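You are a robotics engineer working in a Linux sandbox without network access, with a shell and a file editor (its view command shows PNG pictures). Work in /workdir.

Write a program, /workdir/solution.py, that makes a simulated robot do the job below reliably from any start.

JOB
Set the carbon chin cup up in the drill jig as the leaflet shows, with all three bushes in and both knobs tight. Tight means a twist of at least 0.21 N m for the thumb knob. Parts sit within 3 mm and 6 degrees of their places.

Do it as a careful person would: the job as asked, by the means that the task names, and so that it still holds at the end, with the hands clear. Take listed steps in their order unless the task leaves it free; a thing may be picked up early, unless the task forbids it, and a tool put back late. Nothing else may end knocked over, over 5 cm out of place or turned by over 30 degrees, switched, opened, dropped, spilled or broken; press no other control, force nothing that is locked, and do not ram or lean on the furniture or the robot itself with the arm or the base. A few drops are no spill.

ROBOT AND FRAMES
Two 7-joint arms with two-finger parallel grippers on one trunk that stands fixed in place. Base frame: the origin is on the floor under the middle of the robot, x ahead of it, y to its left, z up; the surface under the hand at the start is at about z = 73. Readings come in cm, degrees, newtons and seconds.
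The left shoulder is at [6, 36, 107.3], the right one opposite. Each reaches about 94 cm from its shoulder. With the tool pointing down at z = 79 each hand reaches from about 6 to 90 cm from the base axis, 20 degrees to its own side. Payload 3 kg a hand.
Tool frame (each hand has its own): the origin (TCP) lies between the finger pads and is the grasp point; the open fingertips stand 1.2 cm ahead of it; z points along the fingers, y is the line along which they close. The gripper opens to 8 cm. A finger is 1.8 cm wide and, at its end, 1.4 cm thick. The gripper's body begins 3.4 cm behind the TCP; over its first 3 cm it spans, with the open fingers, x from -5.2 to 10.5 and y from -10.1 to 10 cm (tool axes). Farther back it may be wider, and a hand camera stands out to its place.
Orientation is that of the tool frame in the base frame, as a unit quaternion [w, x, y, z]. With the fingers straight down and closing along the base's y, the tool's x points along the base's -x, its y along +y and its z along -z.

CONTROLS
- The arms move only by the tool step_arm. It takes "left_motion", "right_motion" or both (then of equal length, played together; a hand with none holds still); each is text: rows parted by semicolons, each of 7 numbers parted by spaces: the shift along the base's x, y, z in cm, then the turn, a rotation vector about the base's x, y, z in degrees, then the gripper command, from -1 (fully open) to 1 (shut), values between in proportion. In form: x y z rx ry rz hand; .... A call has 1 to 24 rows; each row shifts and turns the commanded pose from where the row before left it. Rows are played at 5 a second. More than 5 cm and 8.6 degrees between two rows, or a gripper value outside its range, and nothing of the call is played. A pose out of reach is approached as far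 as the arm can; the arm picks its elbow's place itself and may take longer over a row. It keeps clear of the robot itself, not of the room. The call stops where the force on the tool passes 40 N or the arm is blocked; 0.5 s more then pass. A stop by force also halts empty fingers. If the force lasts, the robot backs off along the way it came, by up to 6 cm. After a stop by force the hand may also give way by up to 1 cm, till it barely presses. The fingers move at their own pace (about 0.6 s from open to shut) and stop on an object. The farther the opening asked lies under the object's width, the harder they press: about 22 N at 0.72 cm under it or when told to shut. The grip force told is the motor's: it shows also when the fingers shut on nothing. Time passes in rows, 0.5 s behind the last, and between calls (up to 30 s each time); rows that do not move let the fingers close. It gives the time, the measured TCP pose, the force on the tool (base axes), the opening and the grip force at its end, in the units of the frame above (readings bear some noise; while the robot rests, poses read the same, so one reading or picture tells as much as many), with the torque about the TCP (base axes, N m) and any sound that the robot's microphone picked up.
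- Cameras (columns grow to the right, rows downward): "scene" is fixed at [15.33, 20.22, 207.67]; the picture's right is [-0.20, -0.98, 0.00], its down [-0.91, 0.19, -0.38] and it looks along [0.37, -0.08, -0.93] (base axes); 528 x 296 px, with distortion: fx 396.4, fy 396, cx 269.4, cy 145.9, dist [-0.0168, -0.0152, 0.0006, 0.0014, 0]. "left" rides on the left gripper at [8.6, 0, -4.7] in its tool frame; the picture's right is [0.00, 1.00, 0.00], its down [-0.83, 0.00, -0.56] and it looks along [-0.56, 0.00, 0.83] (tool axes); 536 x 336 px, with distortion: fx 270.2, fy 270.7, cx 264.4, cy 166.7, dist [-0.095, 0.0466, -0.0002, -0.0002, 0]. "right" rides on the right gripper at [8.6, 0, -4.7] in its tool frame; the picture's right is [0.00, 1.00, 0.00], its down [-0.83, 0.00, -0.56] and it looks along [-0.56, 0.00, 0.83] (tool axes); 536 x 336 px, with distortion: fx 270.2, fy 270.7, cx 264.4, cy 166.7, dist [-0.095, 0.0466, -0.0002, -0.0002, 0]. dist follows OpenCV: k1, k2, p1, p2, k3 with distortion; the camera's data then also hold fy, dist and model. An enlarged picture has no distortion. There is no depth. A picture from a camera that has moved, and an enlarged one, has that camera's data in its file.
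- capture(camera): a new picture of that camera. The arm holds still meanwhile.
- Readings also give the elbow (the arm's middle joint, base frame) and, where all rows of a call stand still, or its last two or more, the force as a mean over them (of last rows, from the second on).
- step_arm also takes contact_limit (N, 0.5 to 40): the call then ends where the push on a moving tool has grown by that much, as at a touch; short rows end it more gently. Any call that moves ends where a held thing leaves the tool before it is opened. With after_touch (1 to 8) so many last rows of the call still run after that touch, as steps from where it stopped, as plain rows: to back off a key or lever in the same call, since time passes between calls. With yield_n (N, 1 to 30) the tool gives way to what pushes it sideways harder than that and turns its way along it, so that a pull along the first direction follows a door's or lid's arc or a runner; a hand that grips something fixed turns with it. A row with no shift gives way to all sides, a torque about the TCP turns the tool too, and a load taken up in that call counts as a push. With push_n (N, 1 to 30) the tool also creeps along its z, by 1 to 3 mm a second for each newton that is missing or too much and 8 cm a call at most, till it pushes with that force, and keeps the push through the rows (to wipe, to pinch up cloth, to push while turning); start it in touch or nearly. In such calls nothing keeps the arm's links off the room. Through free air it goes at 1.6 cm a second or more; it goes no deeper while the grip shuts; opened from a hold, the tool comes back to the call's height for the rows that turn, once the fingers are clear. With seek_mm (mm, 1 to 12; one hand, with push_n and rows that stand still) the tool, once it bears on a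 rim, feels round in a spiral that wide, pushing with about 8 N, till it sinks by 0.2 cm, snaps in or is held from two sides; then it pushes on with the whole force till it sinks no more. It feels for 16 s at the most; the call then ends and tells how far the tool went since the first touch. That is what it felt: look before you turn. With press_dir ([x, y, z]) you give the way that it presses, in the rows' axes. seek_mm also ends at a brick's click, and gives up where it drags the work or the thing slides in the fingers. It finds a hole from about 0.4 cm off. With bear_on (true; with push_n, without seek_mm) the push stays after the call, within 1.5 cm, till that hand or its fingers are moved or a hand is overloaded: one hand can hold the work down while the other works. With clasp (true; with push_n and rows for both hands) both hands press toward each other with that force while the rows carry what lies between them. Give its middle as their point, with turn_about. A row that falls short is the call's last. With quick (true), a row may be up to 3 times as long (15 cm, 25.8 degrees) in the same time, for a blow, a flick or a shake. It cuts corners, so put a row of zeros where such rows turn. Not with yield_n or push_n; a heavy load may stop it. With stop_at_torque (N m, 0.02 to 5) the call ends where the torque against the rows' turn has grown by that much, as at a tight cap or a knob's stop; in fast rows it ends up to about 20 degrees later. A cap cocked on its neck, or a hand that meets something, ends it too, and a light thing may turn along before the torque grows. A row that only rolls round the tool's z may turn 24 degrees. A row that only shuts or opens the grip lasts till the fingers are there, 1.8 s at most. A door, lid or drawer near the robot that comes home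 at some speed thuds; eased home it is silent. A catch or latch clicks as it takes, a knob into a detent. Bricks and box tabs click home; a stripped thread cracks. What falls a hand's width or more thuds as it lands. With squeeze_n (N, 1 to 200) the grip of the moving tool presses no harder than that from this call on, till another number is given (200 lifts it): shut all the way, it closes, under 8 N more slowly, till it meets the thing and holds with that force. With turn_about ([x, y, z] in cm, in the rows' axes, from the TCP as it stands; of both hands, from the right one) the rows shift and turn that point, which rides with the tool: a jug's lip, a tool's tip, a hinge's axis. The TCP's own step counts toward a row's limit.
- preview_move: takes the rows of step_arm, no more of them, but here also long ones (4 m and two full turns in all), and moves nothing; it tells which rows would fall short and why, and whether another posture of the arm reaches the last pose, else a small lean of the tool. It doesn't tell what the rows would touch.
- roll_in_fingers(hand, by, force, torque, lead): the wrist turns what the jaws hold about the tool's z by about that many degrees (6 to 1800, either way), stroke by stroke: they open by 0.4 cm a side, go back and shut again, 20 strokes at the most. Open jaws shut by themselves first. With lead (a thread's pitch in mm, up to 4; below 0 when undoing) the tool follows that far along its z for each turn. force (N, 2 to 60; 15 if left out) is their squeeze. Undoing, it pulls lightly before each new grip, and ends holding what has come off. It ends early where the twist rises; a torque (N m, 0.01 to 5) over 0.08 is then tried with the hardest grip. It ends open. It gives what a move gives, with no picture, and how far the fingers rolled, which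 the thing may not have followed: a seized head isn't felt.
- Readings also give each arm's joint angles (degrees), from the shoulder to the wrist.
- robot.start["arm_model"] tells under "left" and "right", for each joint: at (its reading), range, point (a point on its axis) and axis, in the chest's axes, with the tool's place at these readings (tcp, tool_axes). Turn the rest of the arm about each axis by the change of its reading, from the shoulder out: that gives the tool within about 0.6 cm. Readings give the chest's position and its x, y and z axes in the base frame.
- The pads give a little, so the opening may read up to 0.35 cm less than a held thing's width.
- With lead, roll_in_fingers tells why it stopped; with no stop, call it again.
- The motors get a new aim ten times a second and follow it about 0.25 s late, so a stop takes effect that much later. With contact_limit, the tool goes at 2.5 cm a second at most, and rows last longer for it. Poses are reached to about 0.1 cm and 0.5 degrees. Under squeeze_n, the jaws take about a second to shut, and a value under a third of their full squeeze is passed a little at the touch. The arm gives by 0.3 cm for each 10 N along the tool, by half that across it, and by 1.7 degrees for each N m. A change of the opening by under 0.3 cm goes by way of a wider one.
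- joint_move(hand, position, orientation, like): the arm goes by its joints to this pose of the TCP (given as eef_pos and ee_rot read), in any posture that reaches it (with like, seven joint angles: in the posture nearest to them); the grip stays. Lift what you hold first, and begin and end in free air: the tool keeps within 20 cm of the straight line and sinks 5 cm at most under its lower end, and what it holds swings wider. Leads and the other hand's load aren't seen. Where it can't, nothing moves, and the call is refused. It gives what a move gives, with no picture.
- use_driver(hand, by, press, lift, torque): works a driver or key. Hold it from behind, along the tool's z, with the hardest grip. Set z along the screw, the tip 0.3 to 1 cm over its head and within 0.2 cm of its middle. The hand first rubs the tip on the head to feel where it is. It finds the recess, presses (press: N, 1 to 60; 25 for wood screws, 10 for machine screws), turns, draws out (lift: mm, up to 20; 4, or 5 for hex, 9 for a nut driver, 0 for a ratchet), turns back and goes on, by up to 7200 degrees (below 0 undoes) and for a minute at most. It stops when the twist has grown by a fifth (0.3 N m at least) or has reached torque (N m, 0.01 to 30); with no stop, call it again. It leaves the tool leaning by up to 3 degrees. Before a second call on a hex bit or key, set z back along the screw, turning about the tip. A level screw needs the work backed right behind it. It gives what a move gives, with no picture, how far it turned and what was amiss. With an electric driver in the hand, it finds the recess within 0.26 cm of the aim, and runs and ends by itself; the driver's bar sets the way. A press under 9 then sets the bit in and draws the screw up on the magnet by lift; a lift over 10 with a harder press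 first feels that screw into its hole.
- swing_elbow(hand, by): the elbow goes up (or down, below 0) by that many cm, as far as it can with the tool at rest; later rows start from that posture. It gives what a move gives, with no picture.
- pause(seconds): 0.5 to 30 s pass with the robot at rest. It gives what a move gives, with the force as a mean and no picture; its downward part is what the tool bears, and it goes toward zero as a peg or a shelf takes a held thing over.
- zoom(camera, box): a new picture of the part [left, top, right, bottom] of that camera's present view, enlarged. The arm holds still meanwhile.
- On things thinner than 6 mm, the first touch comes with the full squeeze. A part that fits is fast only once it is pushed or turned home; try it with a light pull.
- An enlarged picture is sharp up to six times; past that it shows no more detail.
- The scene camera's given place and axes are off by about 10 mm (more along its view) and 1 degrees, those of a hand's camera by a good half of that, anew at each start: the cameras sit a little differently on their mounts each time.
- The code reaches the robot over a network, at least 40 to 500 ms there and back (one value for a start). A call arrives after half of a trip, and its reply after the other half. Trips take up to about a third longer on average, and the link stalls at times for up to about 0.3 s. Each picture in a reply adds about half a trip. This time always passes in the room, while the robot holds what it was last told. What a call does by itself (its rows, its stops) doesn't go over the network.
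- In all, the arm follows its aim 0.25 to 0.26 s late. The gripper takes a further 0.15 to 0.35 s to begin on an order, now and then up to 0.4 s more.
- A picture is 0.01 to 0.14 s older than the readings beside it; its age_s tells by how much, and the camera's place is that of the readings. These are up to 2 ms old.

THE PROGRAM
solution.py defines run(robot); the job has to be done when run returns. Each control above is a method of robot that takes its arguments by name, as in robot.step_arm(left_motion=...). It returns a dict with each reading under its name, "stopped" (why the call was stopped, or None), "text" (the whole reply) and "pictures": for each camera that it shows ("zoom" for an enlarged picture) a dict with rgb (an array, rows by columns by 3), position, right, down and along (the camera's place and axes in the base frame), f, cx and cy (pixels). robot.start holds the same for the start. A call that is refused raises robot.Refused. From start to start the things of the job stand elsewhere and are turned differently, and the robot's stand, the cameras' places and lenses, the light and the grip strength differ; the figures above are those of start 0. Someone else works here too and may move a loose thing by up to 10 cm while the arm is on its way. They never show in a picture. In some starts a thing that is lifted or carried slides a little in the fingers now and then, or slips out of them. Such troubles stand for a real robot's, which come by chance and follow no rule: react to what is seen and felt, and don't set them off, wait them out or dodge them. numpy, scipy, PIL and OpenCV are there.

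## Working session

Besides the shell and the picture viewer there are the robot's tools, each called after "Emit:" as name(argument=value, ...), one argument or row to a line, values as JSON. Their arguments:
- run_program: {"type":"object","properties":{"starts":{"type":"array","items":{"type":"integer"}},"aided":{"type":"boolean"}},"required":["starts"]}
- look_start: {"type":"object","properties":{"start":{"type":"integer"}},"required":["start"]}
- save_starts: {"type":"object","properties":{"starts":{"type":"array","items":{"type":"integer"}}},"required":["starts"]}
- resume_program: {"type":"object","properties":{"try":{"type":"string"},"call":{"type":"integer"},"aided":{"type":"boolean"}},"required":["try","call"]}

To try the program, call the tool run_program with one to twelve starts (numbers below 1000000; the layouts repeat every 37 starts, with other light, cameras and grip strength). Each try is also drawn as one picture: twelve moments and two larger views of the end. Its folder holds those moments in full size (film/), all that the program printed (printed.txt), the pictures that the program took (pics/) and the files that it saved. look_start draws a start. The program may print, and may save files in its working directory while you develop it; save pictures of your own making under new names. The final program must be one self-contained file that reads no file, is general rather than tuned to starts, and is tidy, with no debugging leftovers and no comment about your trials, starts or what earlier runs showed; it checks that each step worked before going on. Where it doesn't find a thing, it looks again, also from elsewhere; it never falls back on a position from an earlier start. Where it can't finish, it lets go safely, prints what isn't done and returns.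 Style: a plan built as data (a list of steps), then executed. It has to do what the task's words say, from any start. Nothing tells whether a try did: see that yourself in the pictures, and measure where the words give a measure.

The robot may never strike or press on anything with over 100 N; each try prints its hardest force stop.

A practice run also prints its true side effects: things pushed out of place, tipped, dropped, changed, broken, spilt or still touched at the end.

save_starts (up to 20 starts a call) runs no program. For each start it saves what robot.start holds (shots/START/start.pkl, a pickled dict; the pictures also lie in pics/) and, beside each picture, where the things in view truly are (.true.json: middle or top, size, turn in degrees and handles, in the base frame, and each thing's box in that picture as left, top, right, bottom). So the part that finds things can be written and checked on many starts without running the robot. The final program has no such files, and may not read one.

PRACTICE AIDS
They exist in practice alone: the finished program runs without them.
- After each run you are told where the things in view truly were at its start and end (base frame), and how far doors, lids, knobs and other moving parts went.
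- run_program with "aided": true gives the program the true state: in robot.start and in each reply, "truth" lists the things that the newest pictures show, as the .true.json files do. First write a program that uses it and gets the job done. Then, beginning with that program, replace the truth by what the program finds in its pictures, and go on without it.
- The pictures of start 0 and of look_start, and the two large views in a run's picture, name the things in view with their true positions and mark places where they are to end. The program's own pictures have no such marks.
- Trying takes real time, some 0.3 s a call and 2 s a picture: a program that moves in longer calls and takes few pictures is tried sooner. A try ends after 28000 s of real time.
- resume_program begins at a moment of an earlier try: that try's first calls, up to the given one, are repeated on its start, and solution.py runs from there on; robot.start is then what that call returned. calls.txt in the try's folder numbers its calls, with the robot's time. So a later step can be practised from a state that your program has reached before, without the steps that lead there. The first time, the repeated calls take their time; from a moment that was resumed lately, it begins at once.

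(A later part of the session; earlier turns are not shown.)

```bash
cd /workdir; cat src/10_geometry.py src/15_cues.py src/20_kit.py
```

```text
from collections import Counter, namedtuple
from contextlib import suppress
from dataclasses import dataclass, replace
from functools import cache, cached_property
from itertools import islice

import cv2
import numpy as np
from scipy import ndimage
from scipy.spatial import ConvexHull
from scipy.spatial.transform import Rotation

# ---------------------------------------------------------------------------
# Geometry. Lengths are in cm, angles in degrees, poses are 4 x 4 matrices.
# ---------------------------------------------------------------------------

X, Y, Z = np.eye(3)
ROUND = 24


def dot(first, second):
    return np.einsum("...k,...k->...", first, second)


def length(vector):
    return np.sqrt(dot(vector, vector))


def unit(vector):
    return vector / np.maximum(length(vector), 1e-9)[..., None]


def shift(*offset):
    pose = np.eye(4)
    pose[:3, 3] = np.ravel(offset)
    return pose


def turn(vector):
    """The pose of a rotation vector."""
    pose = np.eye(4)
    pose[:3, :3] = cv2.Rodrigues(np.radians(np.asarray(vector, float)))[0]
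    return pose


def turn_of(pose):
    return Rotation.from_matrix(pose[:3, :3]).as_rotvec(degrees=True)


def angle(first, second):
    return np.degrees(np.arccos(np.clip(dot(unit(first), unit(second)), -1, 1)))


def swing(start, end):
    """The shortest rotation vector that takes one direction to another."""
    axis = np.cross(start, end)
    if length(axis) < 1e-6:
        axis = np.cross(start, X if abs(start[0]) < 0.9 else Y)
    return unit(axis) * angle(start, end)


def bearing(vector):
    return np.degrees(np.arctan2(vector[1], vector[0]))


def invert(pose):
    inverse = np.eye(4)
    inverse[:3, :3] = pose[:3, :3].T
    inverse[:3, 3] = -pose[:3, 3] @ pose[:3, :3]
    return inverse


def apply(pose, points):
    return points @ pose[:3, :3].T + pose[:3, 3]


def placed(pose, local, point):
    """The pose, shifted so that its local point lies at the given point."""
    return shift(point - apply(pose, local)) @ pose


def nudged(pose, change):
    """The pose after a shift and a turn in its own axes."""
    return pose @ shift(change[:3]) @ turn(change[3:])


def change_of(pose):
    return np.append(pose[:3, 3], turn_of(pose))


def lattice(first, second, reach, step):
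    """Offsets a step apart, within a reach, in the plane of two directions."""
    steps = np.mgrid[-int(reach / step):int(reach / step) + 1, -int(reach / step):int(reach / step) + 1]
    offsets = step * steps.reshape(2, -1).T @ np.array([first, second])
    return offsets[length(offsets) <= reach + step / 2]


def oval(half_x, half_y, z, x=0.0, sides=32):
    arc = np.linspace(0, 2 * np.pi, sides, endpoint=False)
    return np.stack([x + half_x * np.cos(arc), half_y * np.sin(arc), np.full(sides, z)], 1)


def circle(radius, z, x=0.0, sides=20):
    return oval(radius, radius, z, x, sides)


def rectangle(half_x, half_y, corner, z, x=0.0, y=0.0):
    quarters = [(1, 1), (-1, 1), (-1, -1), (1, -1)]
    return np.array([[x + sx * (half_x - corner) + corner * np.cos(arc),
                      y + sy * (half_y - corner) + corner * np.sin(arc), z]
                     for k, (sx, sy) in enumerate(quarters)
                     for arc in (k + np.linspace(0, 1, 4)) * np.pi / 2])


def box(xs, ys, zs):
    return np.array([[x, y, z] for x in xs for y in ys for z in zs], float)


def along_loops(loops, spacing):
    """Evenly spaced points along closed loops, and the loops' directions there."""
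    starts = np.vstack(loops)
    sides = np.vstack([part for loop in loops for part in (loop[1:], loop[:1])]) - starts
    lengths = length(sides) + 1e-9
    ends = np.cumsum(lengths)
    along = np.arange(spacing / 2, ends[-1], spacing)
    side = np.searchsorted(ends, along)
    ahead = sides[side] / lengths[side, None]
    return starts[side] + ahead * (lengths[side] - ends[side] + along)[:, None], ahead


class Body:
    """The bounds of a set of corners."""

    def __init__(self, corners):
        self.corners = corners
        self.size = np.ptp(corners, axis=0)
        self.middle = corners.min(0) + self.size / 2
        self.radius = length(corners - self.middle).max()


class Solid(Body):
    """A convex body round some sets of points."""

    def __init__(self, *point_sets):
        super().__init__(np.vstack(point_sets))
        self.hull = ConvexHull(self.corners)
        planes = np.unique(self.hull.equations.round(4), axis=0).astype(np.float32)
        self.normals, self.offsets = planes[:, :3], planes[:, 3:]

    def beyond_faces(self, points):
        return self.normals @ points.reshape(-1, 3).T.astype(np.float32) + self.offsets

    def distance(self, points):
        """How far the points lie outside at the least; negative inside."""
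        return self.beyond_faces(points).max(0)

    def hides(self, points, eye):
        """Which of the points the body hides from the eye."""
        start, end = self.beyond_faces(points) + 0.015, self.beyond_faces(eye)
        meets = start / (start - end + 1e-9)
        entry = (meets * (start > 0)).max(0)
        leave = np.where((start <= 0) & (end > 0), meets, 1).min(0)
        return (entry < leave) & ~((start > 0) & (end > 0)).any(0)

    @cached_property
    def skin(self):
        """Points all over the surface."""
        points, step = [self.corners], max(0.4, self.radius / 25)
        for a, b, c in self.corners[self.hull.simplices]:
            count = int(length(np.array([b - a, c - b, a - c])).max() / step * 1.5) + 2
            u, v = np.meshgrid(*[np.linspace(0, 1, count)] * 2)
            inside = u + v <= 1.0001
            points.append(a + np.outer(u[inside], b - a) + np.outer(v[inside], c - a))
        points = np.vstack(points)
        return points[np.unique(np.round(points / step), axis=0, return_index=True)[1]]


class Shape(Body):
    """Convex solids with the rims that show on them.

    z is up from the underside, and the shape looks the same after each of so many spins round it.
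    crispness is under 1 where the outline fades into shade.
    """

    def __init__(self, solids, rims=(), spins=2, crispness=1.0):
        super().__init__(np.vstack([solid.corners for solid in solids]))
        self.solids, self.rims, self.spins, self.crispness = solids, list(rims), spins, crispness
        self.long, self.round = spins == 2, spins == ROUND

    @cached_property
    def skin(self):
        return np.vstack([solid.skin for solid in self.solids])


# ---------------------------------------------------------------------------
# Cues: what gives a part away in a picture laid flat on a level grid
# ---------------------------------------------------------------------------

CELL = 0.25
STRONGER_HUES = 2.5 * np.eye(3) - 0.5


def redness(rgb):
    return (rgb[..., 0] - rgb[..., 1:].max(-1)) / (rgb.mean(-1) + 20)


def yellowness(rgb):
    return (rgb[..., :2].min(-1) - rgb[..., 2]) / (rgb.mean(-1) + 20)


def blueness(rgb):
    return (rgb[..., 2] - rgb[..., 0]) / (rgb.mean(-1) + 20)


def greyness(rgb):
    return 0.6 - np.ptp(rgb, axis=-1) / (rgb.mean(-1) + 20)


def lightness(rgb):
    return np.log(rgb.mean(-1) + 10)


def darkness(rgb):
    return -lightness(rgb)


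def edge_field(rgb, blur):
    """The colour edges at a blur in pixels, in units of a clear edge's steepness.

    The two channels are the steepness times the cosine and the sine of twice
    the edge's direction, so that light-to-dark and dark-to-light read alike.
    """
    image = cv2.GaussianBlur(cv2.transform(rgb.astype(np.float32), STRONGER_HUES), (0, 0), 0.8 * blur)
    dx, dy = (cv2.Sobel(image, -1, *order, scale=1 / 8) for order in ((1, 0), (0, 1)))
    field = np.dstack([(dx * dx - dy * dy) @ np.ones(3, np.float32), (dx * dy) @ np.full(3, 2, np.float32)])
    steepness = np.sqrt(length(field)) + 1e-6
    light = cv2.blur(image, (15, 15)).mean(-1)
    clear = 2 * np.percentile(steepness[::3, ::3], 40) + (0.02 * light + 0.5) / blur
    return field / (steepness * clear)[..., None]


def doubled(normal):
    return np.stack([normal[:, 0] ** 2 - normal[:, 1] ** 2, 2 * normal[:, 0] * normal[:, 1]], 1)


class Blob:
    """A spot that is high in some colour measure."""

    def __init__(self, colour, radius, height):
        self.colour, self.radius, self.height = colour, radius, height

    def feature(self, flat):
        radius = self.radius / CELL
        smooth = cv2.GaussianBlur(self.colour(flat.astype(np.float32)), (0, 0), 0.75 * radius)
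        xx, yy, xy = (cv2.Sobel(smooth, -1, *order, scale=radius ** 2 / 4) for order in ((2, 0), (0, 2), (1, 1)))
        bulge = np.sqrt(np.maximum(-(xx + yy) / 2 - 0.7 * np.hypot((xx - yy) / 2, xy), 0))
        return (bulge + cv2.dilate(bulge, np.ones((5, 5), np.uint8)))[..., None]

    def strength(self, feature):
        return feature[..., 0]


class Rims:
    """Level loops of edges, turned any way."""

    def __init__(self, loops):
        self.points, self.ahead = along_loops(loops, CELL)
        self.radius, self.height = length(self.points[:, :2]).max(), self.points[0, 2]

    def feature(self, flat):
        field = edge_field(flat, 1.2)
        return field / np.hypot(length(field), 1.5)[..., None]

    def strength(self, feature):
        half, best = int(self.radius / CELL) + 1, 0
        for yaw in np.linspace(0, 180, int(2.8 * self.radius) + 4, endpoint=False):
            columns, rows, _ = np.round(apply(turn(yaw * Z), self.points) / CELL).astype(int).T + half
            kernel = np.zeros((2 * half + 1, 2 * half + 1, 2), np.float32)
            kernel[rows, columns] = -doubled(apply(turn(yaw * Z), self.ahead)) / len(rows)
            best = np.maximum(best, sum(cv2.filter2D(feature[..., k], -1, kernel[..., k]) for k in (0, 1)))
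        return best


# ---------------------------------------------------------------------------
# The kit. The jig's frame lies under the middle of its base, on the kit board,
# with x along the base to the robot's left and y toward the robot.
# ---------------------------------------------------------------------------

TABLE_HEIGHT = 73.0
TABLE_TOP, BASE_TOP, SHOULDER_TOP, STUD_TOP = -1.0, 2.1, 7.0, 9.5
PIN_X, POST_X, BUSH_X, WALL_X = 6.4, 9.8, 2.7, 60.0


def lathe(*profile, x=0.0):
    return Solid(*[circle(radius, z, x) for radius, z in profile])


def plate(half_x, half_y, corner, low, high, x=0.0, y=0.0):
    return Solid(*[rectangle(half_x, half_y, corner, z, x, y) for z in (low, high)])


def dome(*profile):
    return Solid(*[oval(half_x, half_y, z) for half_x, half_y, z in profile])


def holes(radius, z, *places):
    return [circle(radius, z, x) for x in places]


def bush(bore):
    return Shape([lathe((0.56, 0), (0.68, 0.1), (0.68, 1.21)),
                  lathe((0.97, 1.21), (1.02, 1.35), (1.02, 2.32), (0.97, 2.42), (0.92, 2.5))],
                 [circle(0.97, 2.42), circle(bore + 0.11, 2.5), circle(0.97, 1.21), circle(bore, 0)], ROUND)


TABLE = plate(57, 28, 0.1, TABLE_TOP - 1, TABLE_TOP, y=-8.5)
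BOARD = plate(38, 16, 0.1, TABLE_TOP, 0, y=-1.5)
RACKS = [plate(1.9, 4.9, 0.3, 0, 1.4, 19, 6.5), plate(8, 2, 0.3, 0, 1.4, -25, 8.5)]
BASE = Shape([plate(12, 5, 0.4, 0, BASE_TOP)]
             + [lathe((0.9, BASE_TOP), (0.9, SHOULDER_TOP), x=x) for x in (-POST_X, POST_X)]
             + [lathe((0.4, SHOULDER_TOP), (0.4, STUD_TOP - 0.1), (0.3, STUD_TOP), x=x) for x in (-POST_X, POST_X)],
             [rectangle(12, 5, 0.4, BASE_TOP)] + holes(0.9, SHOULDER_TOP, -POST_X, POST_X)
             + holes(0.66, BASE_TOP, -PIN_X, PIN_X))
LEAFLET = Shape([Solid(box((-21, 21), (0, -0.5), (0,)), box((-21, 21), (-15.2, -15.7), (26.5,)))])


@dataclass(frozen=True, eq=False)
class Kind:
    """A kind of part.

    colour is high on its last solid, and its cues give it away from above.
    It is gripped across its width at the grip height. seats are the places
    of its underside in the jig, and depth is how far the fit guides it there.
    A threaded part is then screwed down by the length of its thread.
    """
    name: str
    shape: Shape
    colour: object
    cues: tuple
    tries: int
    width: float
    grip_height: float
    seats: tuple
    depth: float
    thread: float = 0.0


FORM_RIMS = [rectangle(7.8, 2.7, 0.8, 1.6)] + holes(0.64, 1.6, -PIN_X, PIN_X)
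TEMPLATE_RIMS = [rectangle(11.4, 1.9, 0.4, 1.2)] + holes(0.74, 1.2, -BUSH_X, 0, BUSH_X) + holes(0.48, 1.2, -POST_X, POST_X)

PIN = Kind(
    "dowel pin",
    Shape([lathe((0.44, 0), (0.6, 0.14), (0.6, 3.46), (0.44, 3.6))],
          holes(0.6, 0.14, 0) + holes(0.6, 3.46, 0) + holes(0.44, 0, 0) + holes(0.44, 3.6, 0), ROUND),
    greyness, (Blob(darkness, 0.6, 1.0), Blob(lightness, 0.4, 3.5), Rims([rectangle(1.8, 0.65, 0.2, 0.6)])),
    tries=90, width=1.2, grip_height=2.9, seats=((PIN_X, 0, 0.7), (-PIN_X, 0, 0.7)), depth=1.4)
FORM = Kind(
    "green form",
    Shape([plate(7.8, 2.7, 0.8, 0, 1.6),
           dome((4.0, 2.25, 1.6), (3.95, 2.23, 3.05), (3.25, 1.83, 3.7), (1.9, 1.1, 4.12), (0.5, 0.3, 4.3))],
          FORM_RIMS),
    yellowness, (Rims(FORM_RIMS),),
    tries=9, width=5.4, grip_height=1.2, seats=((0, 0, BASE_TOP),), depth=2.2)
CUP = Kind(
    "chin cup",
    Shape([dome((4.55, 2.5, 0), (4.46, 2.5, 1.4), (4.15, 2.3, 2.0), (3.75, 1.85, 2.4), (2.45, 1.35, 2.75),
                (0.7, 0.4, 3.0))], crispness=0.75),
    greyness, (Rims([oval(4.7, 2.7, 1.0)]),),
    tries=27, width=5.0, grip_height=1.1, seats=((0, 0, BASE_TOP + 1.6),), depth=2.7)
TEMPLATE = Kind(
    "drill template", Shape([plate(11.4, 1.9, 0.4, 0, 1.2)], TEMPLATE_RIMS), greyness, (Rims(TEMPLATE_RIMS[1:]),),
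    tries=9, width=3.8, grip_height=0.7, seats=((0, 0, SHOULDER_TOP),), depth=2.5)
RED_BUSH = Kind(
    "red bush", bush(0.19), redness, (Blob(redness, 0.9, 1.4),),
    tries=18, width=1.95, grip_height=1.9, seats=((BUSH_X, 0, SHOULDER_TOP), (-BUSH_X, 0, SHOULDER_TOP)), depth=1.2)
YELLOW_BUSH = Kind(
    "yellow bush", bush(0.3), yellowness, (Blob(yellowness, 0.9, 1.4),),
    tries=18, width=1.95, grip_height=1.9, seats=((0, 0, SHOULDER_TOP),), depth=1.2)
KNOB = Kind(
    "thumb knob",
    Shape([lathe((0.9, 0), (0.9, 0.81)),
           Solid(circle(1.56, 0.81), circle(1.76, 0.86, sides=10), circle(1.76, 2.02, sides=10), circle(1.52, 2.2))],
          [circle(1.52, 2.2), circle(0.43, 2.2), circle(0.45, 0), circle(0.87, 0)], 10),
    greyness, (Blob(darkness, 1.3, 1.5),),
    tries=21, width=3.2, grip_height=1.55, seats=((POST_X, 0, 8.9), (-POST_X, 0, 8.9)), depth=0.6, thread=0.7)
END_OVER_END = shift(0, 0, PIN.shape.size[2]) @ turn(180 * Y)
KINDS = (FORM, RED_BUSH, YELLOW_BUSH, KNOB, TEMPLATE, CUP, PIN)


# ---------------------------------------------------------------------------
# The gripper, in its tool frame
# ---------------------------------------------------------------------------

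DOWN = np.diag([-1.0, 1.0, -1.0, 1.0])
PICTURE, FOCAL, LENS_TILT = np.array([536, 336]), 265, 34.25
LENS = shift(8.6, 0, -4.7) @ turn(-LENS_TILT * Y) @ turn(90 * Z)
BODY = [((-2.1, 2.1), (-10.1, 10.1), (-10, -3.4)),
        ((-5.3, -2), (-1.7, 1.7), (-8.5, -4.4)),
        ((7.3, 9.4), (-1.8, 1.8), (-8.7, -4.7)),
        ((9.4, 10.6), (-1.8, 1.8), (-8.7, -5.7)),
        ((2, 9), (-1.2, 1.2), (-11, -6.5)),
        ((-4.8, 4.8), (-4.8, 4.8), (-17, -10)),
        ((-7, 7), (-7, 7), (-30, -17))]
SIGHT_LINES = np.vstack([np.linspace(LENS[:3, 3], (1.5, y, 0), 14) for y in (-0.7, 0, 0.7)])
ROOM_ROUND_HAND = [Solid(box(*np.add(sides, (-3, 3)))) for sides in BODY]


def finger_boxes(opening):
    half = opening / 2
    return [((-across, across), sorted((side * half, side * (half + thick))), along)
            for side in (-1, 1)
            for across, thick, along in ((0.92, 1.45, (-0.6, 1.2)), (1.05, 2.0, (-2, -0.6)), (1.05, 2.7, (-3.4, -2)))]


@cache
def gripper_solids(opening):
    return [Solid(box(*sides)) for sides in finger_boxes(opening) + BODY[:2]]
```

```bash
cd /workdir; cat src/30_vision.py src/40_bench.py
```

```text
# ---------------------------------------------------------------------------
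# Fitting shapes to the edges in pictures
# ---------------------------------------------------------------------------

def sample(image, uv):
    """The image's values at an array of pixel places; zero outside."""
    grid = uv.reshape(-1, uv.shape[-2], 2).astype(np.float32)
    values = cv2.remap(image, grid, None, cv2.INTER_LINEAR)
    return values.reshape(uv.shape[:-1] + image.shape[2:]).astype(np.float32)


def in_sight(eye, points, bodies):
    """Which points no (solid, pose) pair hides from the eye."""
    seen, rays = np.ones(len(points), bool), unit(points - eye)
    for solid, pose in bodies:
        towards = apply(pose, solid.middle) - eye
        near = seen & (towards @ towards - (rays @ towards) ** 2 < solid.radius ** 2)
        if near.any():
            back = invert(pose)
            seen[near] = ~solid.hides(apply(back, points[near]), apply(back, eye))
    return seen


class View:
    """An undistorted picture from a hand's camera.

    mounts holds, for each camera, how it truly sits against its given place.
    blockers are the (solid, pose) pairs of the grippers that stand in the picture.
    """

    def __init__(self, picture, camera, mounts, blockers=()):
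        self.rgb, self.camera, self.mounts, self.blockers = picture["rgb"], camera, mounts, list(blockers)
        self.f, self.centre = picture["f"], np.array([picture["cx"], picture["cy"]])
        self.given = shift(picture["position"])
        self.given[:3, :3] = Rotation.from_matrix(
            np.stack([picture["right"], picture["down"], picture["along"]], 1)).as_matrix()
        self.fields = {}

    @property
    def pose(self):
        return self.given @ self.mounts[self.camera]

    @property
    def eye(self):
        return self.pose[:3, 3]

    def pixels(self, local):
        return self.centre + self.f * local[..., :2] / np.maximum(local[..., 2:], 0.5)

    def project(self, points):
        return self.pixels(apply(invert(self.pose), points))

    def scale(self, point):
        """Pixels to a cm at the point."""
        return self.f / max(apply(invert(self.pose), point)[2], 0.5)

    def shows(self, uv, border=3):
        rows, columns = self.rgb.shape[:2]
        u, v = uv[..., 0], uv[..., 1]
        return (u > border) & (u < columns - 1 - border) & (v > border) & (v < rows - 1 - border)

    def sees(self, points, others=()):
        """Which points lie in the picture, and behind neither the blockers nor other (solid, pose) pairs."""
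        seen = self.shows(self.project(points))
        seen[seen] = in_sight(self.eye, points[seen], self.blockers + list(others))
        return seen

    def uncovered(self, others=()):
        """A mask of the pixels that neither the blockers nor other (solid, pose) pairs cover."""
        mask = np.ones(self.rgb.shape[:2], np.uint8)
        for solid, pose in self.blockers + list(others):
            local = apply(invert(self.pose) @ pose, solid.skin)
            uv = self.pixels(local[local[:, 2] > 1])
            if len(uv) > 2:
                cv2.fillConvexPoly(mask, cv2.convexHull(uv.astype(np.int32)), 0)
        return mask

    def edges(self, uv, blur):
        """The edge field at some pixels. Past a blur of two, sharp edges are widened and soft shading stays out."""
        blur = 2 ** (max(round(np.log2(blur) * 2), 0) / 2)
        if blur not in self.fields:
            field = edge_field(self.rgb, min(blur, 2))
            if blur > 2:
                steepness = length(field)[..., None]
                field = cv2.GaussianBlur(field * steepness / (steepness ** 2 + 2), (0, 0), 0.6 * blur) * blur
            self.fields[blur] = (200 * field).astype(np.int16)
        return sample(self.fields[blur], uv) / 200


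def outline(shape, pose, view, spacing, others=()):
    """The shape's edges that the view shows: points in its own frame, their pixels and their normals."""
    to_camera = invert(view.pose) @ pose
    eye = invert(to_camera)[:3, 3]
    loops = [solid.corners[cv2.convexHull(view.pixels(apply(to_camera, solid.corners)).astype(np.float32),
                                          returnPoints=False)[:, 0]] for solid in shape.solids] + shape.rims
    points, ahead = along_loops(loops, spacing)
    seen = view.sees(apply(pose, points), others)
    for solid in shape.solids:
        seen[seen] = ~solid.hides(points[seen], eye)
    uv, next_uv = (view.pixels(apply(to_camera, points[seen] + step * ahead[seen])) for step in (0, 0.01))
    return points[seen], uv, unit(next_uv - uv)[:, ::-1] * (1, -1)


def nearest_edges(view, uv, normal, reach):
    """How far along each normal the best edge lies, in pixels, and how clear it is (0 to 1)."""
    blur = np.clip(reach / 6, 1, 2)
    steps = np.arange(-int(reach / blur) - 2, int(reach / blur) + 3) * blur
    field = view.edges(uv[:, None] + steps[:, None] * normal[:, None], blur)
    steepness = length(field)
    left, here, right = steepness[:, :-2], steepness[:, 1:-1], steepness[:, 2:]
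    offset = steps[1:-1] + blur * np.clip((right - left) / (2 * np.maximum(2 * here - left - right, 1e-6)), -1, 1)
    parallel = np.clip(np.einsum("nsk,nk->ns", field[:, 1:-1], doubled(normal)) / (here + 1e-6), 0, 1) ** 2
    clear = ((here >= left) & (here > right)) * parallel * here ** 2 / (here ** 2 + 1)
    best = np.argmax(clear * here ** 0.3 * np.exp(-1.5 * (offset / reach) ** 2), 1)
    rows = np.arange(len(uv))
    return offset[rows, best], clear[rows, best]


class Match:
    """A shape's outline paired with the nearest edges, within a reach, in one view."""

    def __init__(self, shape, pose, view, reach, others=()):
        self.view = view
        self.points, uv, self.normal = outline(shape, pose, view, max(0.1, shape.radius / 40), others)
        scale = view.scale(apply(pose, self.points.mean(0) if len(uv) else shape.middle))
        reach = max(reach * scale, 2.5)
        miss, clear = nearest_edges(view, uv, self.normal, reach) if len(uv) else np.zeros((2, 0))
        spread = np.hypot(0.5, (0.016 + 0.003 * shape.radius) * scale)
        self.edge = uv + miss[:, None] * self.normal
        self.weight = np.sqrt(clear) / (1 + (miss / (0.35 * reach)) ** 2) / (3 * spread)
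        self.agreement = clear * np.exp(-0.5 * (miss / (2 * spread)) ** 2)

    def equations(self, pose):
        """Weighted misses at a pose, with their slopes for a change of that pose and of the camera's mount."""
        to_camera = invert(self.view.pose) @ pose
        local = apply(to_camera, self.points)
        miss = ((self.edge - self.view.pixels(local)) * self.normal).sum(1)
        pull = np.column_stack([self.normal, -(self.normal * local[:, :2]).sum(1) / local[:, 2]])
        pull *= self.view.f / local[:, 2:] * self.weight[:, None]
        own = pull @ to_camera[:3, :3]
        return (miss * self.weight, np.hstack([own, np.radians(np.cross(self.points, own))]),
                -np.hstack([pull, np.radians(np.cross(local, pull))]))


def share(matches):
    """The share of the outline that the pictures bear out."""
    agreement = np.concatenate([match.agreement for match in matches])
    return agreement.sum() / max(len(agreement), 20)


def fit(shape, pose, views, reach=0.4, others=(), trust=(1, 1, 1, 12, 12, 12)):
    """Refine a pose on the views' edges; returns it with the share of its outline that they bear out.

    reach is how far off the pose may be, trust how well it is known along and about its own axes.
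    """
    start, stiffness = pose, np.diag(1 / np.square(np.array(trust, float)))
    finest = min(0.05 + 0.015 * shape.radius, reach)
    for size in [reach, *np.geomspace(reach, finest, int(np.log(reach / finest) / 0.35) + 2), finest]:
        matches = [Match(shape, pose, view, size, others) for view in views]
        misses, slopes, _ = (np.concatenate(part) for part in zip(*[match.equations(pose) for match in matches]))
        change = np.linalg.solve(slopes.T @ slopes + stiffness,
                                 slopes.T @ misses - stiffness @ change_of(invert(start) @ pose))
        change[5] *= not shape.round
        pose = nudged(pose, change)
    return pose, share(matches) / shape.crispness


def sweep(shape, pose, views, offsets, grain, others=()):
    """Try the outline at some offsets, a grain apart; returns the best one's score and the pose there."""
    scores, count = np.zeros(len(offsets)), 8
    for view in views:
        points, _, normal = outline(shape, pose, view, max(0.3, shape.radius / 12), others)
        if len(points):
            back = invert(view.pose)
            uv = view.pixels(apply(back @ pose, points) + (offsets @ back[:3, :3].T)[:, None])
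            field = view.edges(uv, grain * view.scale(apply(pose, shape.middle)))
            scores += (np.einsum("onk,nk->on", field, doubled(normal)) / np.hypot(length(field), 1.5)).sum(1)
            count += len(points)
    return scores.max() / count, shift(offsets[np.argmax(scores)]) @ pose


def best_sweeps(shape, poses, views, offsets, grain, others=()):
    """(score, pose) of a sweep from each of the poses, the best first."""
    return sorted((sweep(shape, pose, views, offsets, grain, others) for pose in poses), key=lambda pair: -pair[0])


def calibrate(jig, views, mounts):
    """Fit the jig's level pose and the cameras' mounts together; the mounts are changed in place.

    Returns the pose with the share of its outline that each view bears out.
    """
    matches = []
    for view in views:
        right, down, along = view.pose[:3, :3].T
        depths = [shift(along * depth) @ jig for depth in range(-2, 3)]
        _, pose = best_sweeps(BASE, depths, [view], lattice(right, down, 3, 0.3), 0.3)[0]
        matches.append(Match(BASE, fit(BASE, pose, [view], 0.5, trust=(2, 2, 2, 3, 3, 3))[0], view, 0.1))
    typical = np.median([share([match]) for match in matches])
    matches = [match for match in matches if share([match]) >= 0.75 * typical]
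    cameras = list(mounts)
    stiffness = np.diag(1 / np.square([5, 5, 5, 20] + [0.6, 0.6, 0.9, 1, 1, 1] * len(cameras)))
    for reach in (None, None, 0.3, 0.2, 0.15, 0.1, 0.1):
        matrix = stiffness.copy()
        target = -stiffness @ np.concatenate([np.zeros(4)] + [change_of(mount) for mount in mounts.values()])
        matches = [Match(BASE, jig, view, reach) for view in views] if reach else matches
        for match in matches:
            misses, by_pose, by_mount = match.equations(jig)
            slopes = np.zeros((len(misses), len(target)))
            slopes[:, :4] = by_pose[:, [0, 1, 2, 5]]
            slopes[:, 4 + 6 * cameras.index(match.view.camera):][:, :6] = by_mount
            matrix += slopes.T @ slopes
            target += slopes.T @ misses
        change = np.linalg.solve(matrix, target)
        jig = jig @ shift(change[:3]) @ turn(change[3] * Z)
        for k, camera in enumerate(cameras):
            mounts[camera] = nudged(mounts[camera], change[4 + 6 * k:][:6])
    return jig, np.array([share([match]) for match in matches])


# ---------------------------------------------------------------------------
# What stands on the bench, and how it is found in pictures
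# ---------------------------------------------------------------------------

LIKELY, SURE = 0.36, 0.48


@dataclass(eq=False)
class Part:
    """A part, with the share of its outline that the pictures bore out."""
    kind: Kind
    pose: np.ndarray
    score: float
    seated: bool = False

    @property
    def middle(self):
        return apply(self.pose, self.kind.shape.middle)

    def miss(self, target):
        """How far the part lies from a target pose, in cm and in degrees."""
        off = angle(self.pose[:3, 2], target[:3, 2])
        if self.kind.shape.long:
            off = max(off, 90 - abs(90 - angle(self.pose[:3, 0], target[:3, 0])))
        return length(self.middle - apply(target, self.kind.shape.middle)), off


def stances(kind):
    """Ways in which a part may lie, in groups from the likeliest on."""
    if kind.shape.long:
        return [[turn(yaw * Z) for yaw in np.linspace(0, 180, int(2.8 * kind.shape.radius), endpoint=False)]]
    if kind is PIN:
        return [[np.eye(4)], [turn(yaw * Z) @ turn(90 * Y) for yaw in range(0, 180, 15)]]
    return [[np.eye(4)], [turn(180 * Y)],
            [turn(yaw * Z) @ turn(tilt * Y) for tilt, step in ((90, 24), (45, 45)) for yaw in range(0, 360, step)]]


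def resting(shape, stance, point):
    """The pose at which a shape in some stance rests on a level surface, with its middle over a point of it."""
    pose = placed(stance, shape.middle, point)
    return shift((point[2] - apply(pose, shape.corners)[:, 2].min()) * Z) @ pose


def colour_share(kind, pose, views, others):
    """The share of the part's last solid that shows its colour."""
    *rest, last = kind.shape.solids
    points = apply(pose, 0.7 * last.corners[::3] + 0.3 * last.middle)
    others = others + [(solid, pose) for solid in rest]
    values = []
    for view in views:
        uv = view.project(points[view.sees(points + unit(view.eye - points) * last.size.min() / 2, others)])
        if len(uv):
            values.extend(kind.colour(sample(view.rgb, uv)) > 0.25)
    return np.mean(values or [0])


def cue_peaks(cue, grid, views, masks):
    """The strengths and points at which the views agree on a cue, on a level grid."""
    total, weights = 0, 0.3
    for view, mask in zip(views, masks):
        uv = view.project(grid).astype(np.float32)
        seen = cv2.erode(cv2.remap(mask, uv, None, cv2.INTER_NEAREST), np.ones((7, 7), np.uint8))
        if seen.any():
            flat = cv2.remap(view.rgb, uv, None, cv2.INTER_LINEAR, borderMode=cv2.BORDER_REPLICATE)
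            weight = (seen * (30 / length(grid - view.eye)) ** 3).astype(np.float32)[..., None]
            total, weights = total + weight * cue.feature(flat), weights + weight
    strength = np.zeros(grid.shape[:2]) if np.isscalar(total) else cue.strength(total / weights)
    peaks = (strength > 0.1) & (strength == ndimage.maximum_filter(strength, 9))
    return strength[peaks], grid[peaks]


def level_grid(xs, ys, z):
    y, x = np.mgrid[ys[0]:ys[1]:CELL, xs[0]:xs[1]:CELL]
    return np.dstack([x, y, np.full_like(x, z)])


def find_base(view):
    """The jig's rough pose, if the view shows its blue base."""
    cue = Blob(blueness, 5, TABLE_HEIGHT - TABLE_TOP + BASE_TOP)
    strengths, points = cue_peaks(cue, level_grid((25, 100), (-60, 60), cue.height), [view], [view.uncovered()])
    fits = []
    for point in points[np.argsort(-strengths)[:4]]:
        poses = [shift(point - BASE_TOP * Z) @ turn(yaw * Z) for yaw in range(0, 180, 6)]
        _, pose = best_sweeps(BASE, poses, [view], lattice(X, Y, 8, 0.6), 0.6)[0]
        pose, score = fit(BASE, pose, [view], 0.9, trust=(2, 2, 2, 1, 1, 5))
        if np.median(blueness(sample(view.rgb, view.project(apply(pose, oval(5, 3, BASE_TOP)))))) > 0.25:
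            fits.append((score, shift(pose[:3, 3]) @ turn(bearing(pose[:3, 0]) % 180 * Z)))
    score, pose = max(fits, key=lambda pair: pair[0], default=(0, None))
    return pose if score > SURE else None


class Bench:
    """The jig, the leaflet and the loose and seated parts, as last seen."""

    def __init__(self, jig):
        self.jig, self.leaflet, self.parts, self.false_alarms = jig, [], [], []

    def seats(self, kind):
        return [self.jig @ shift(place) for place in kind.seats]

    def bodies(self, but=None):
        """(solid, pose) for all that stands on the board and the table, but for one part."""
        return [(solid, self.jig) for solid in BASE.solids + RACKS] + self.leaflet + [
            (solid, part.pose) for part in self.parts if part is not but for solid in part.kind.shape.solids]

    def bodies_near(self, point, distance, but=None):
        return [(solid, pose) for solid, pose in self.bodies(but)
                if length(apply(pose, solid.middle) - point) < solid.radius + distance]

    def ledges(self):
        """(solid, pose) for the plates on which a part may rest."""
        return [(solid, self.jig) for solid in (TABLE, BOARD, BASE.solids[0], *RACKS)] + [
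            (part.kind.shape.solids[0], part.pose) for part in self.parts
            if part.seated and part.kind in (FORM, TEMPLATE)]

    def floor(self, points):
        """The height of the highest ledge under or round each point."""
        heights = np.full(len(points), self.jig[2, 3] + TABLE_TOP)
        for solid, pose in self.ledges()[1:]:
            local = apply(invert(pose), points) - solid.middle
            over = (np.abs(local[:, :2]) < solid.size[:2] / 2).all(1) & ((local[:, 2] > -2) | (solid is BOARD))
            heights[over] = np.maximum(heights[over], apply(pose, solid.middle)[2] + solid.size[2] / 2)
        return heights

    def propped(self, shape, pose):
        """A list with the pose of a long part as it would lie tilted on a ledge under it; empty where there is none."""
        points = apply(pose, shape.skin[shape.skin[:, 2] < 0.01])
        heights = np.clip(self.floor(points) - pose[2, 3], 0, BASE_TOP)
        if np.ptp(heights) < 0.5:
            return []
        props = np.column_stack([(points - pose[:3, 3])[:, :2], heights])
        planes = ConvexHull(np.vstack([props, -Z])).equations
        planes = sorted(planes[planes[:, 2] > 0.5], key=lambda plane: -plane[3] / plane[2])
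        return [placed(turn(swing(Z, plane[:3])) @ pose, np.zeros(3), pose[:3, 3] - plane[3] / plane[2] * Z)
                for plane in planes[:1]]

    def follow(self, jig):
        """Note a new pose of the jig; the parts on its board have gone along."""
        for part in self.parts:
            if self.floor(part.middle[None])[0] > self.jig[2, 3] + TABLE_TOP / 2:
                part.pose = jig @ invert(self.jig) @ part.pose
        self.jig = jig

    def occupant(self, kind, target):
        """The part that sits at a target, if any."""
        return next((part for part in self.parts
                     if part.kind is kind and part.seated and part.miss(target)[0] < 1.2), None)

    def loose(self, kind):
        return [part for part in self.parts if part.kind is kind and not part.seated]

    def missing(self, kind):
        return len(kind.seats) - sum(part.kind is kind for part in self.parts)

    def find_leaflet(self, views):
        """Note where the leaflet stands; returns whether the views show it."""
        poses = [self.jig @ shift(x, y, TABLE_TOP) @ turn(yaw * Z)
                 for x in (-10, 0, 10, 20) for y in (-20, -26) for yaw in range(-24, 25, 4)]
        swept = best_sweeps(LEAFLET, poses, views, lattice(X, Y, 6, 0.6), 0.6)
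        pose, score = max((fit(LEAFLET, pose, views, 1.2, trust=(2, 2, 0.3, 1, 0.3, 5)) for _, pose in swept[:4]),
                          key=lambda pair: pair[1])
        if score > LIKELY:
            self.leaflet = [(LEAFLET.solids[0], pose)]
        return score > LIKELY

    def seeds(self, kind, views):
        """Points of the ledges with a cue of the kind over them that nothing known explains, the likeliest first."""
        masks, ranked = [view.uncovered(self.leaflet) for view in views], []
        for cue in kind.cues:
            peaks = []
            for ledge, pose in self.ledges():
                low, high = ledge.corners.min(0), ledge.corners.max(0)
                grid = level_grid(*np.transpose([low - 4, high + 4])[:2], high[2] + cue.height)
                strengths, points = cue_peaks(cue, apply(pose, grid), views, masks)
                feet = points - cue.height * Z
                keep = ledge.distance(apply(invert(pose), feet)) < 1
                keep &= np.min([self.floor(feet + offset) for offset in circle(1, 0, sides=4)], 0) < feet[:, 2] + 0.3
                for solid, where in self.bodies():
                    keep &= solid.distance(apply(invert(where), points)) > 0.35
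                peaks += zip(strengths[keep], feet[keep])
            ranked += enumerate(foot for _, foot in sorted(peaks, key=lambda peak: -peak[0]))
        return [seed for _, foot in sorted(ranked, key=lambda pair: pair[0]) for seed in self.seeds_under(foot + Z)]

    def seeds_under(self, point):
        return [np.append(point[:2], level) for level in np.unique(self.floor(point + circle(1.5, 0, sides=8)))
                if level < point[2] + 0.5]

    def best_views(self, kind, pose, views, but=None):
        """Up to three of the views that show a part at this pose most fully and finely."""
        points = apply(pose, kind.shape.corners[::5])
        others = self.bodies_near(points.mean(0), kind.shape.radius + 8, but)
        worth = [np.mean(view.sees(points, others)) ** 2 * view.scale(points.mean(0)) for view in views]
        return [views[k] for k in np.argsort(worth)[::-1][:3] if worth[k] > 0.2 * max(worth)]

    def guesses(self, kind, seed, group, views):
        """(score, pose) for each of a group of stances, where it suits the views best near a seed."""
        shape, grain = kind.shape, 0.17 + 0.02 * kind.shape.radius
        poses = [resting(shape, stance, seed) for stance in group]
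        poses += [tilted for pose in poses if shape.long for tilted in self.propped(shape, pose)]
        return best_sweeps(shape, poses, self.best_views(kind, poses[0], views), lattice(X, Y, 1.3, grain), grain)

    def judge(self, kind, pose, views, but=None):
        """The part that fits the views best from this pose on. It tilts only where that fits clearly better."""
        shape, reach = kind.shape, 0.3 + 0.03 * kind.shape.radius
        others = self.bodies_near(apply(pose, shape.middle), shape.radius + 10, but)
        if not views:
            return Part(kind, pose, 0.0)
        pose, score = fit(shape, pose, views, reach, others, trust=(0.5, 0.5, 0.1, 0.4, 0.4, 12))
        tilted, tilted_score = fit(shape, pose, views, reach, others)
        if tilted_score > score + 0.03:
            pose, score = tilted, tilted_score
        if kind is PIN and pose[2, 2] < -0.5:
            pose = pose @ END_OVER_END
        colour = min(1.0, colour_share(kind, pose, views, others) / 0.7)
        return Part(kind, pose, self.admits(kind, pose, others, but) * score * colour)

    def admits(self, kind, pose, others, but=None):
        """Whether a part can be at a pose: upright at a free seat, or else touching something and inside nothing."""
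        if pose[2, 2] > 0.75 and any(Part(kind, pose, 0).miss(seat)[0] < 1.5 and self.occupant(kind, seat) in (None, but)
                                     for seat in self.seats(kind)):
            return True
        points = apply(pose, np.vstack([kind.shape.solids[-1].middle, kind.shape.skin[::3]]))
        gaps = np.min([points[:, 2] - self.floor(points)] + [
            solid.distance(apply(invert(where), points)) for solid, where in others], 0)
        return gaps[0] > -0.25 and gaps.min() < 0.7 and np.mean(gaps < -0.7) < 0.05 and gaps.max() > 0.4

    def search(self, kind, seeds, views, poses=()):
        """The parts of a kind that the views show near some seeds or poses, the surest first."""
        groups, poses = stances(kind), list(poses)
        for group in groups:
            guesses = [guess for seed in seeds[:kind.tries // (1 if group is groups[0] else 3)]
                       for guess in self.guesses(kind, seed, group, views)[:2]]
            guesses.sort(key=lambda guess: -guess[0])
            poses += [pose for rough, pose in guesses[:2 + 3 * self.missing(kind)] if rough > 0.2]
        found = [self.judge(kind, pose, self.best_views(kind, pose, views)) for pose in poses]
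        found.sort(key=lambda part: -part.score)
        return [part for k, part in enumerate(found) if part.score > LIKELY and all(
            length(part.middle - other.middle) > kind.width for other in found[:k])]

    def find(self, kind, views, least=LIKELY):
        """Add the missing parts of a kind that the views show with some least score. Places of false alarms come last."""
        if self.missing(kind):
            free = [seat for seat in self.seats(kind) if not self.occupant(kind, seat)]
            known = [part.middle for part in self.parts if part.kind is kind]
            found = [part for part in self.search(kind, self.seeds(kind, views), views, free)
                     if part.score > least and all(length(part.middle - place) > kind.width / 2 for place in known)]
            found.sort(key=lambda part: sum(length(part.middle - place) < 1.5 for place in self.false_alarms))
            self.parts += found[:self.missing(kind)]
```

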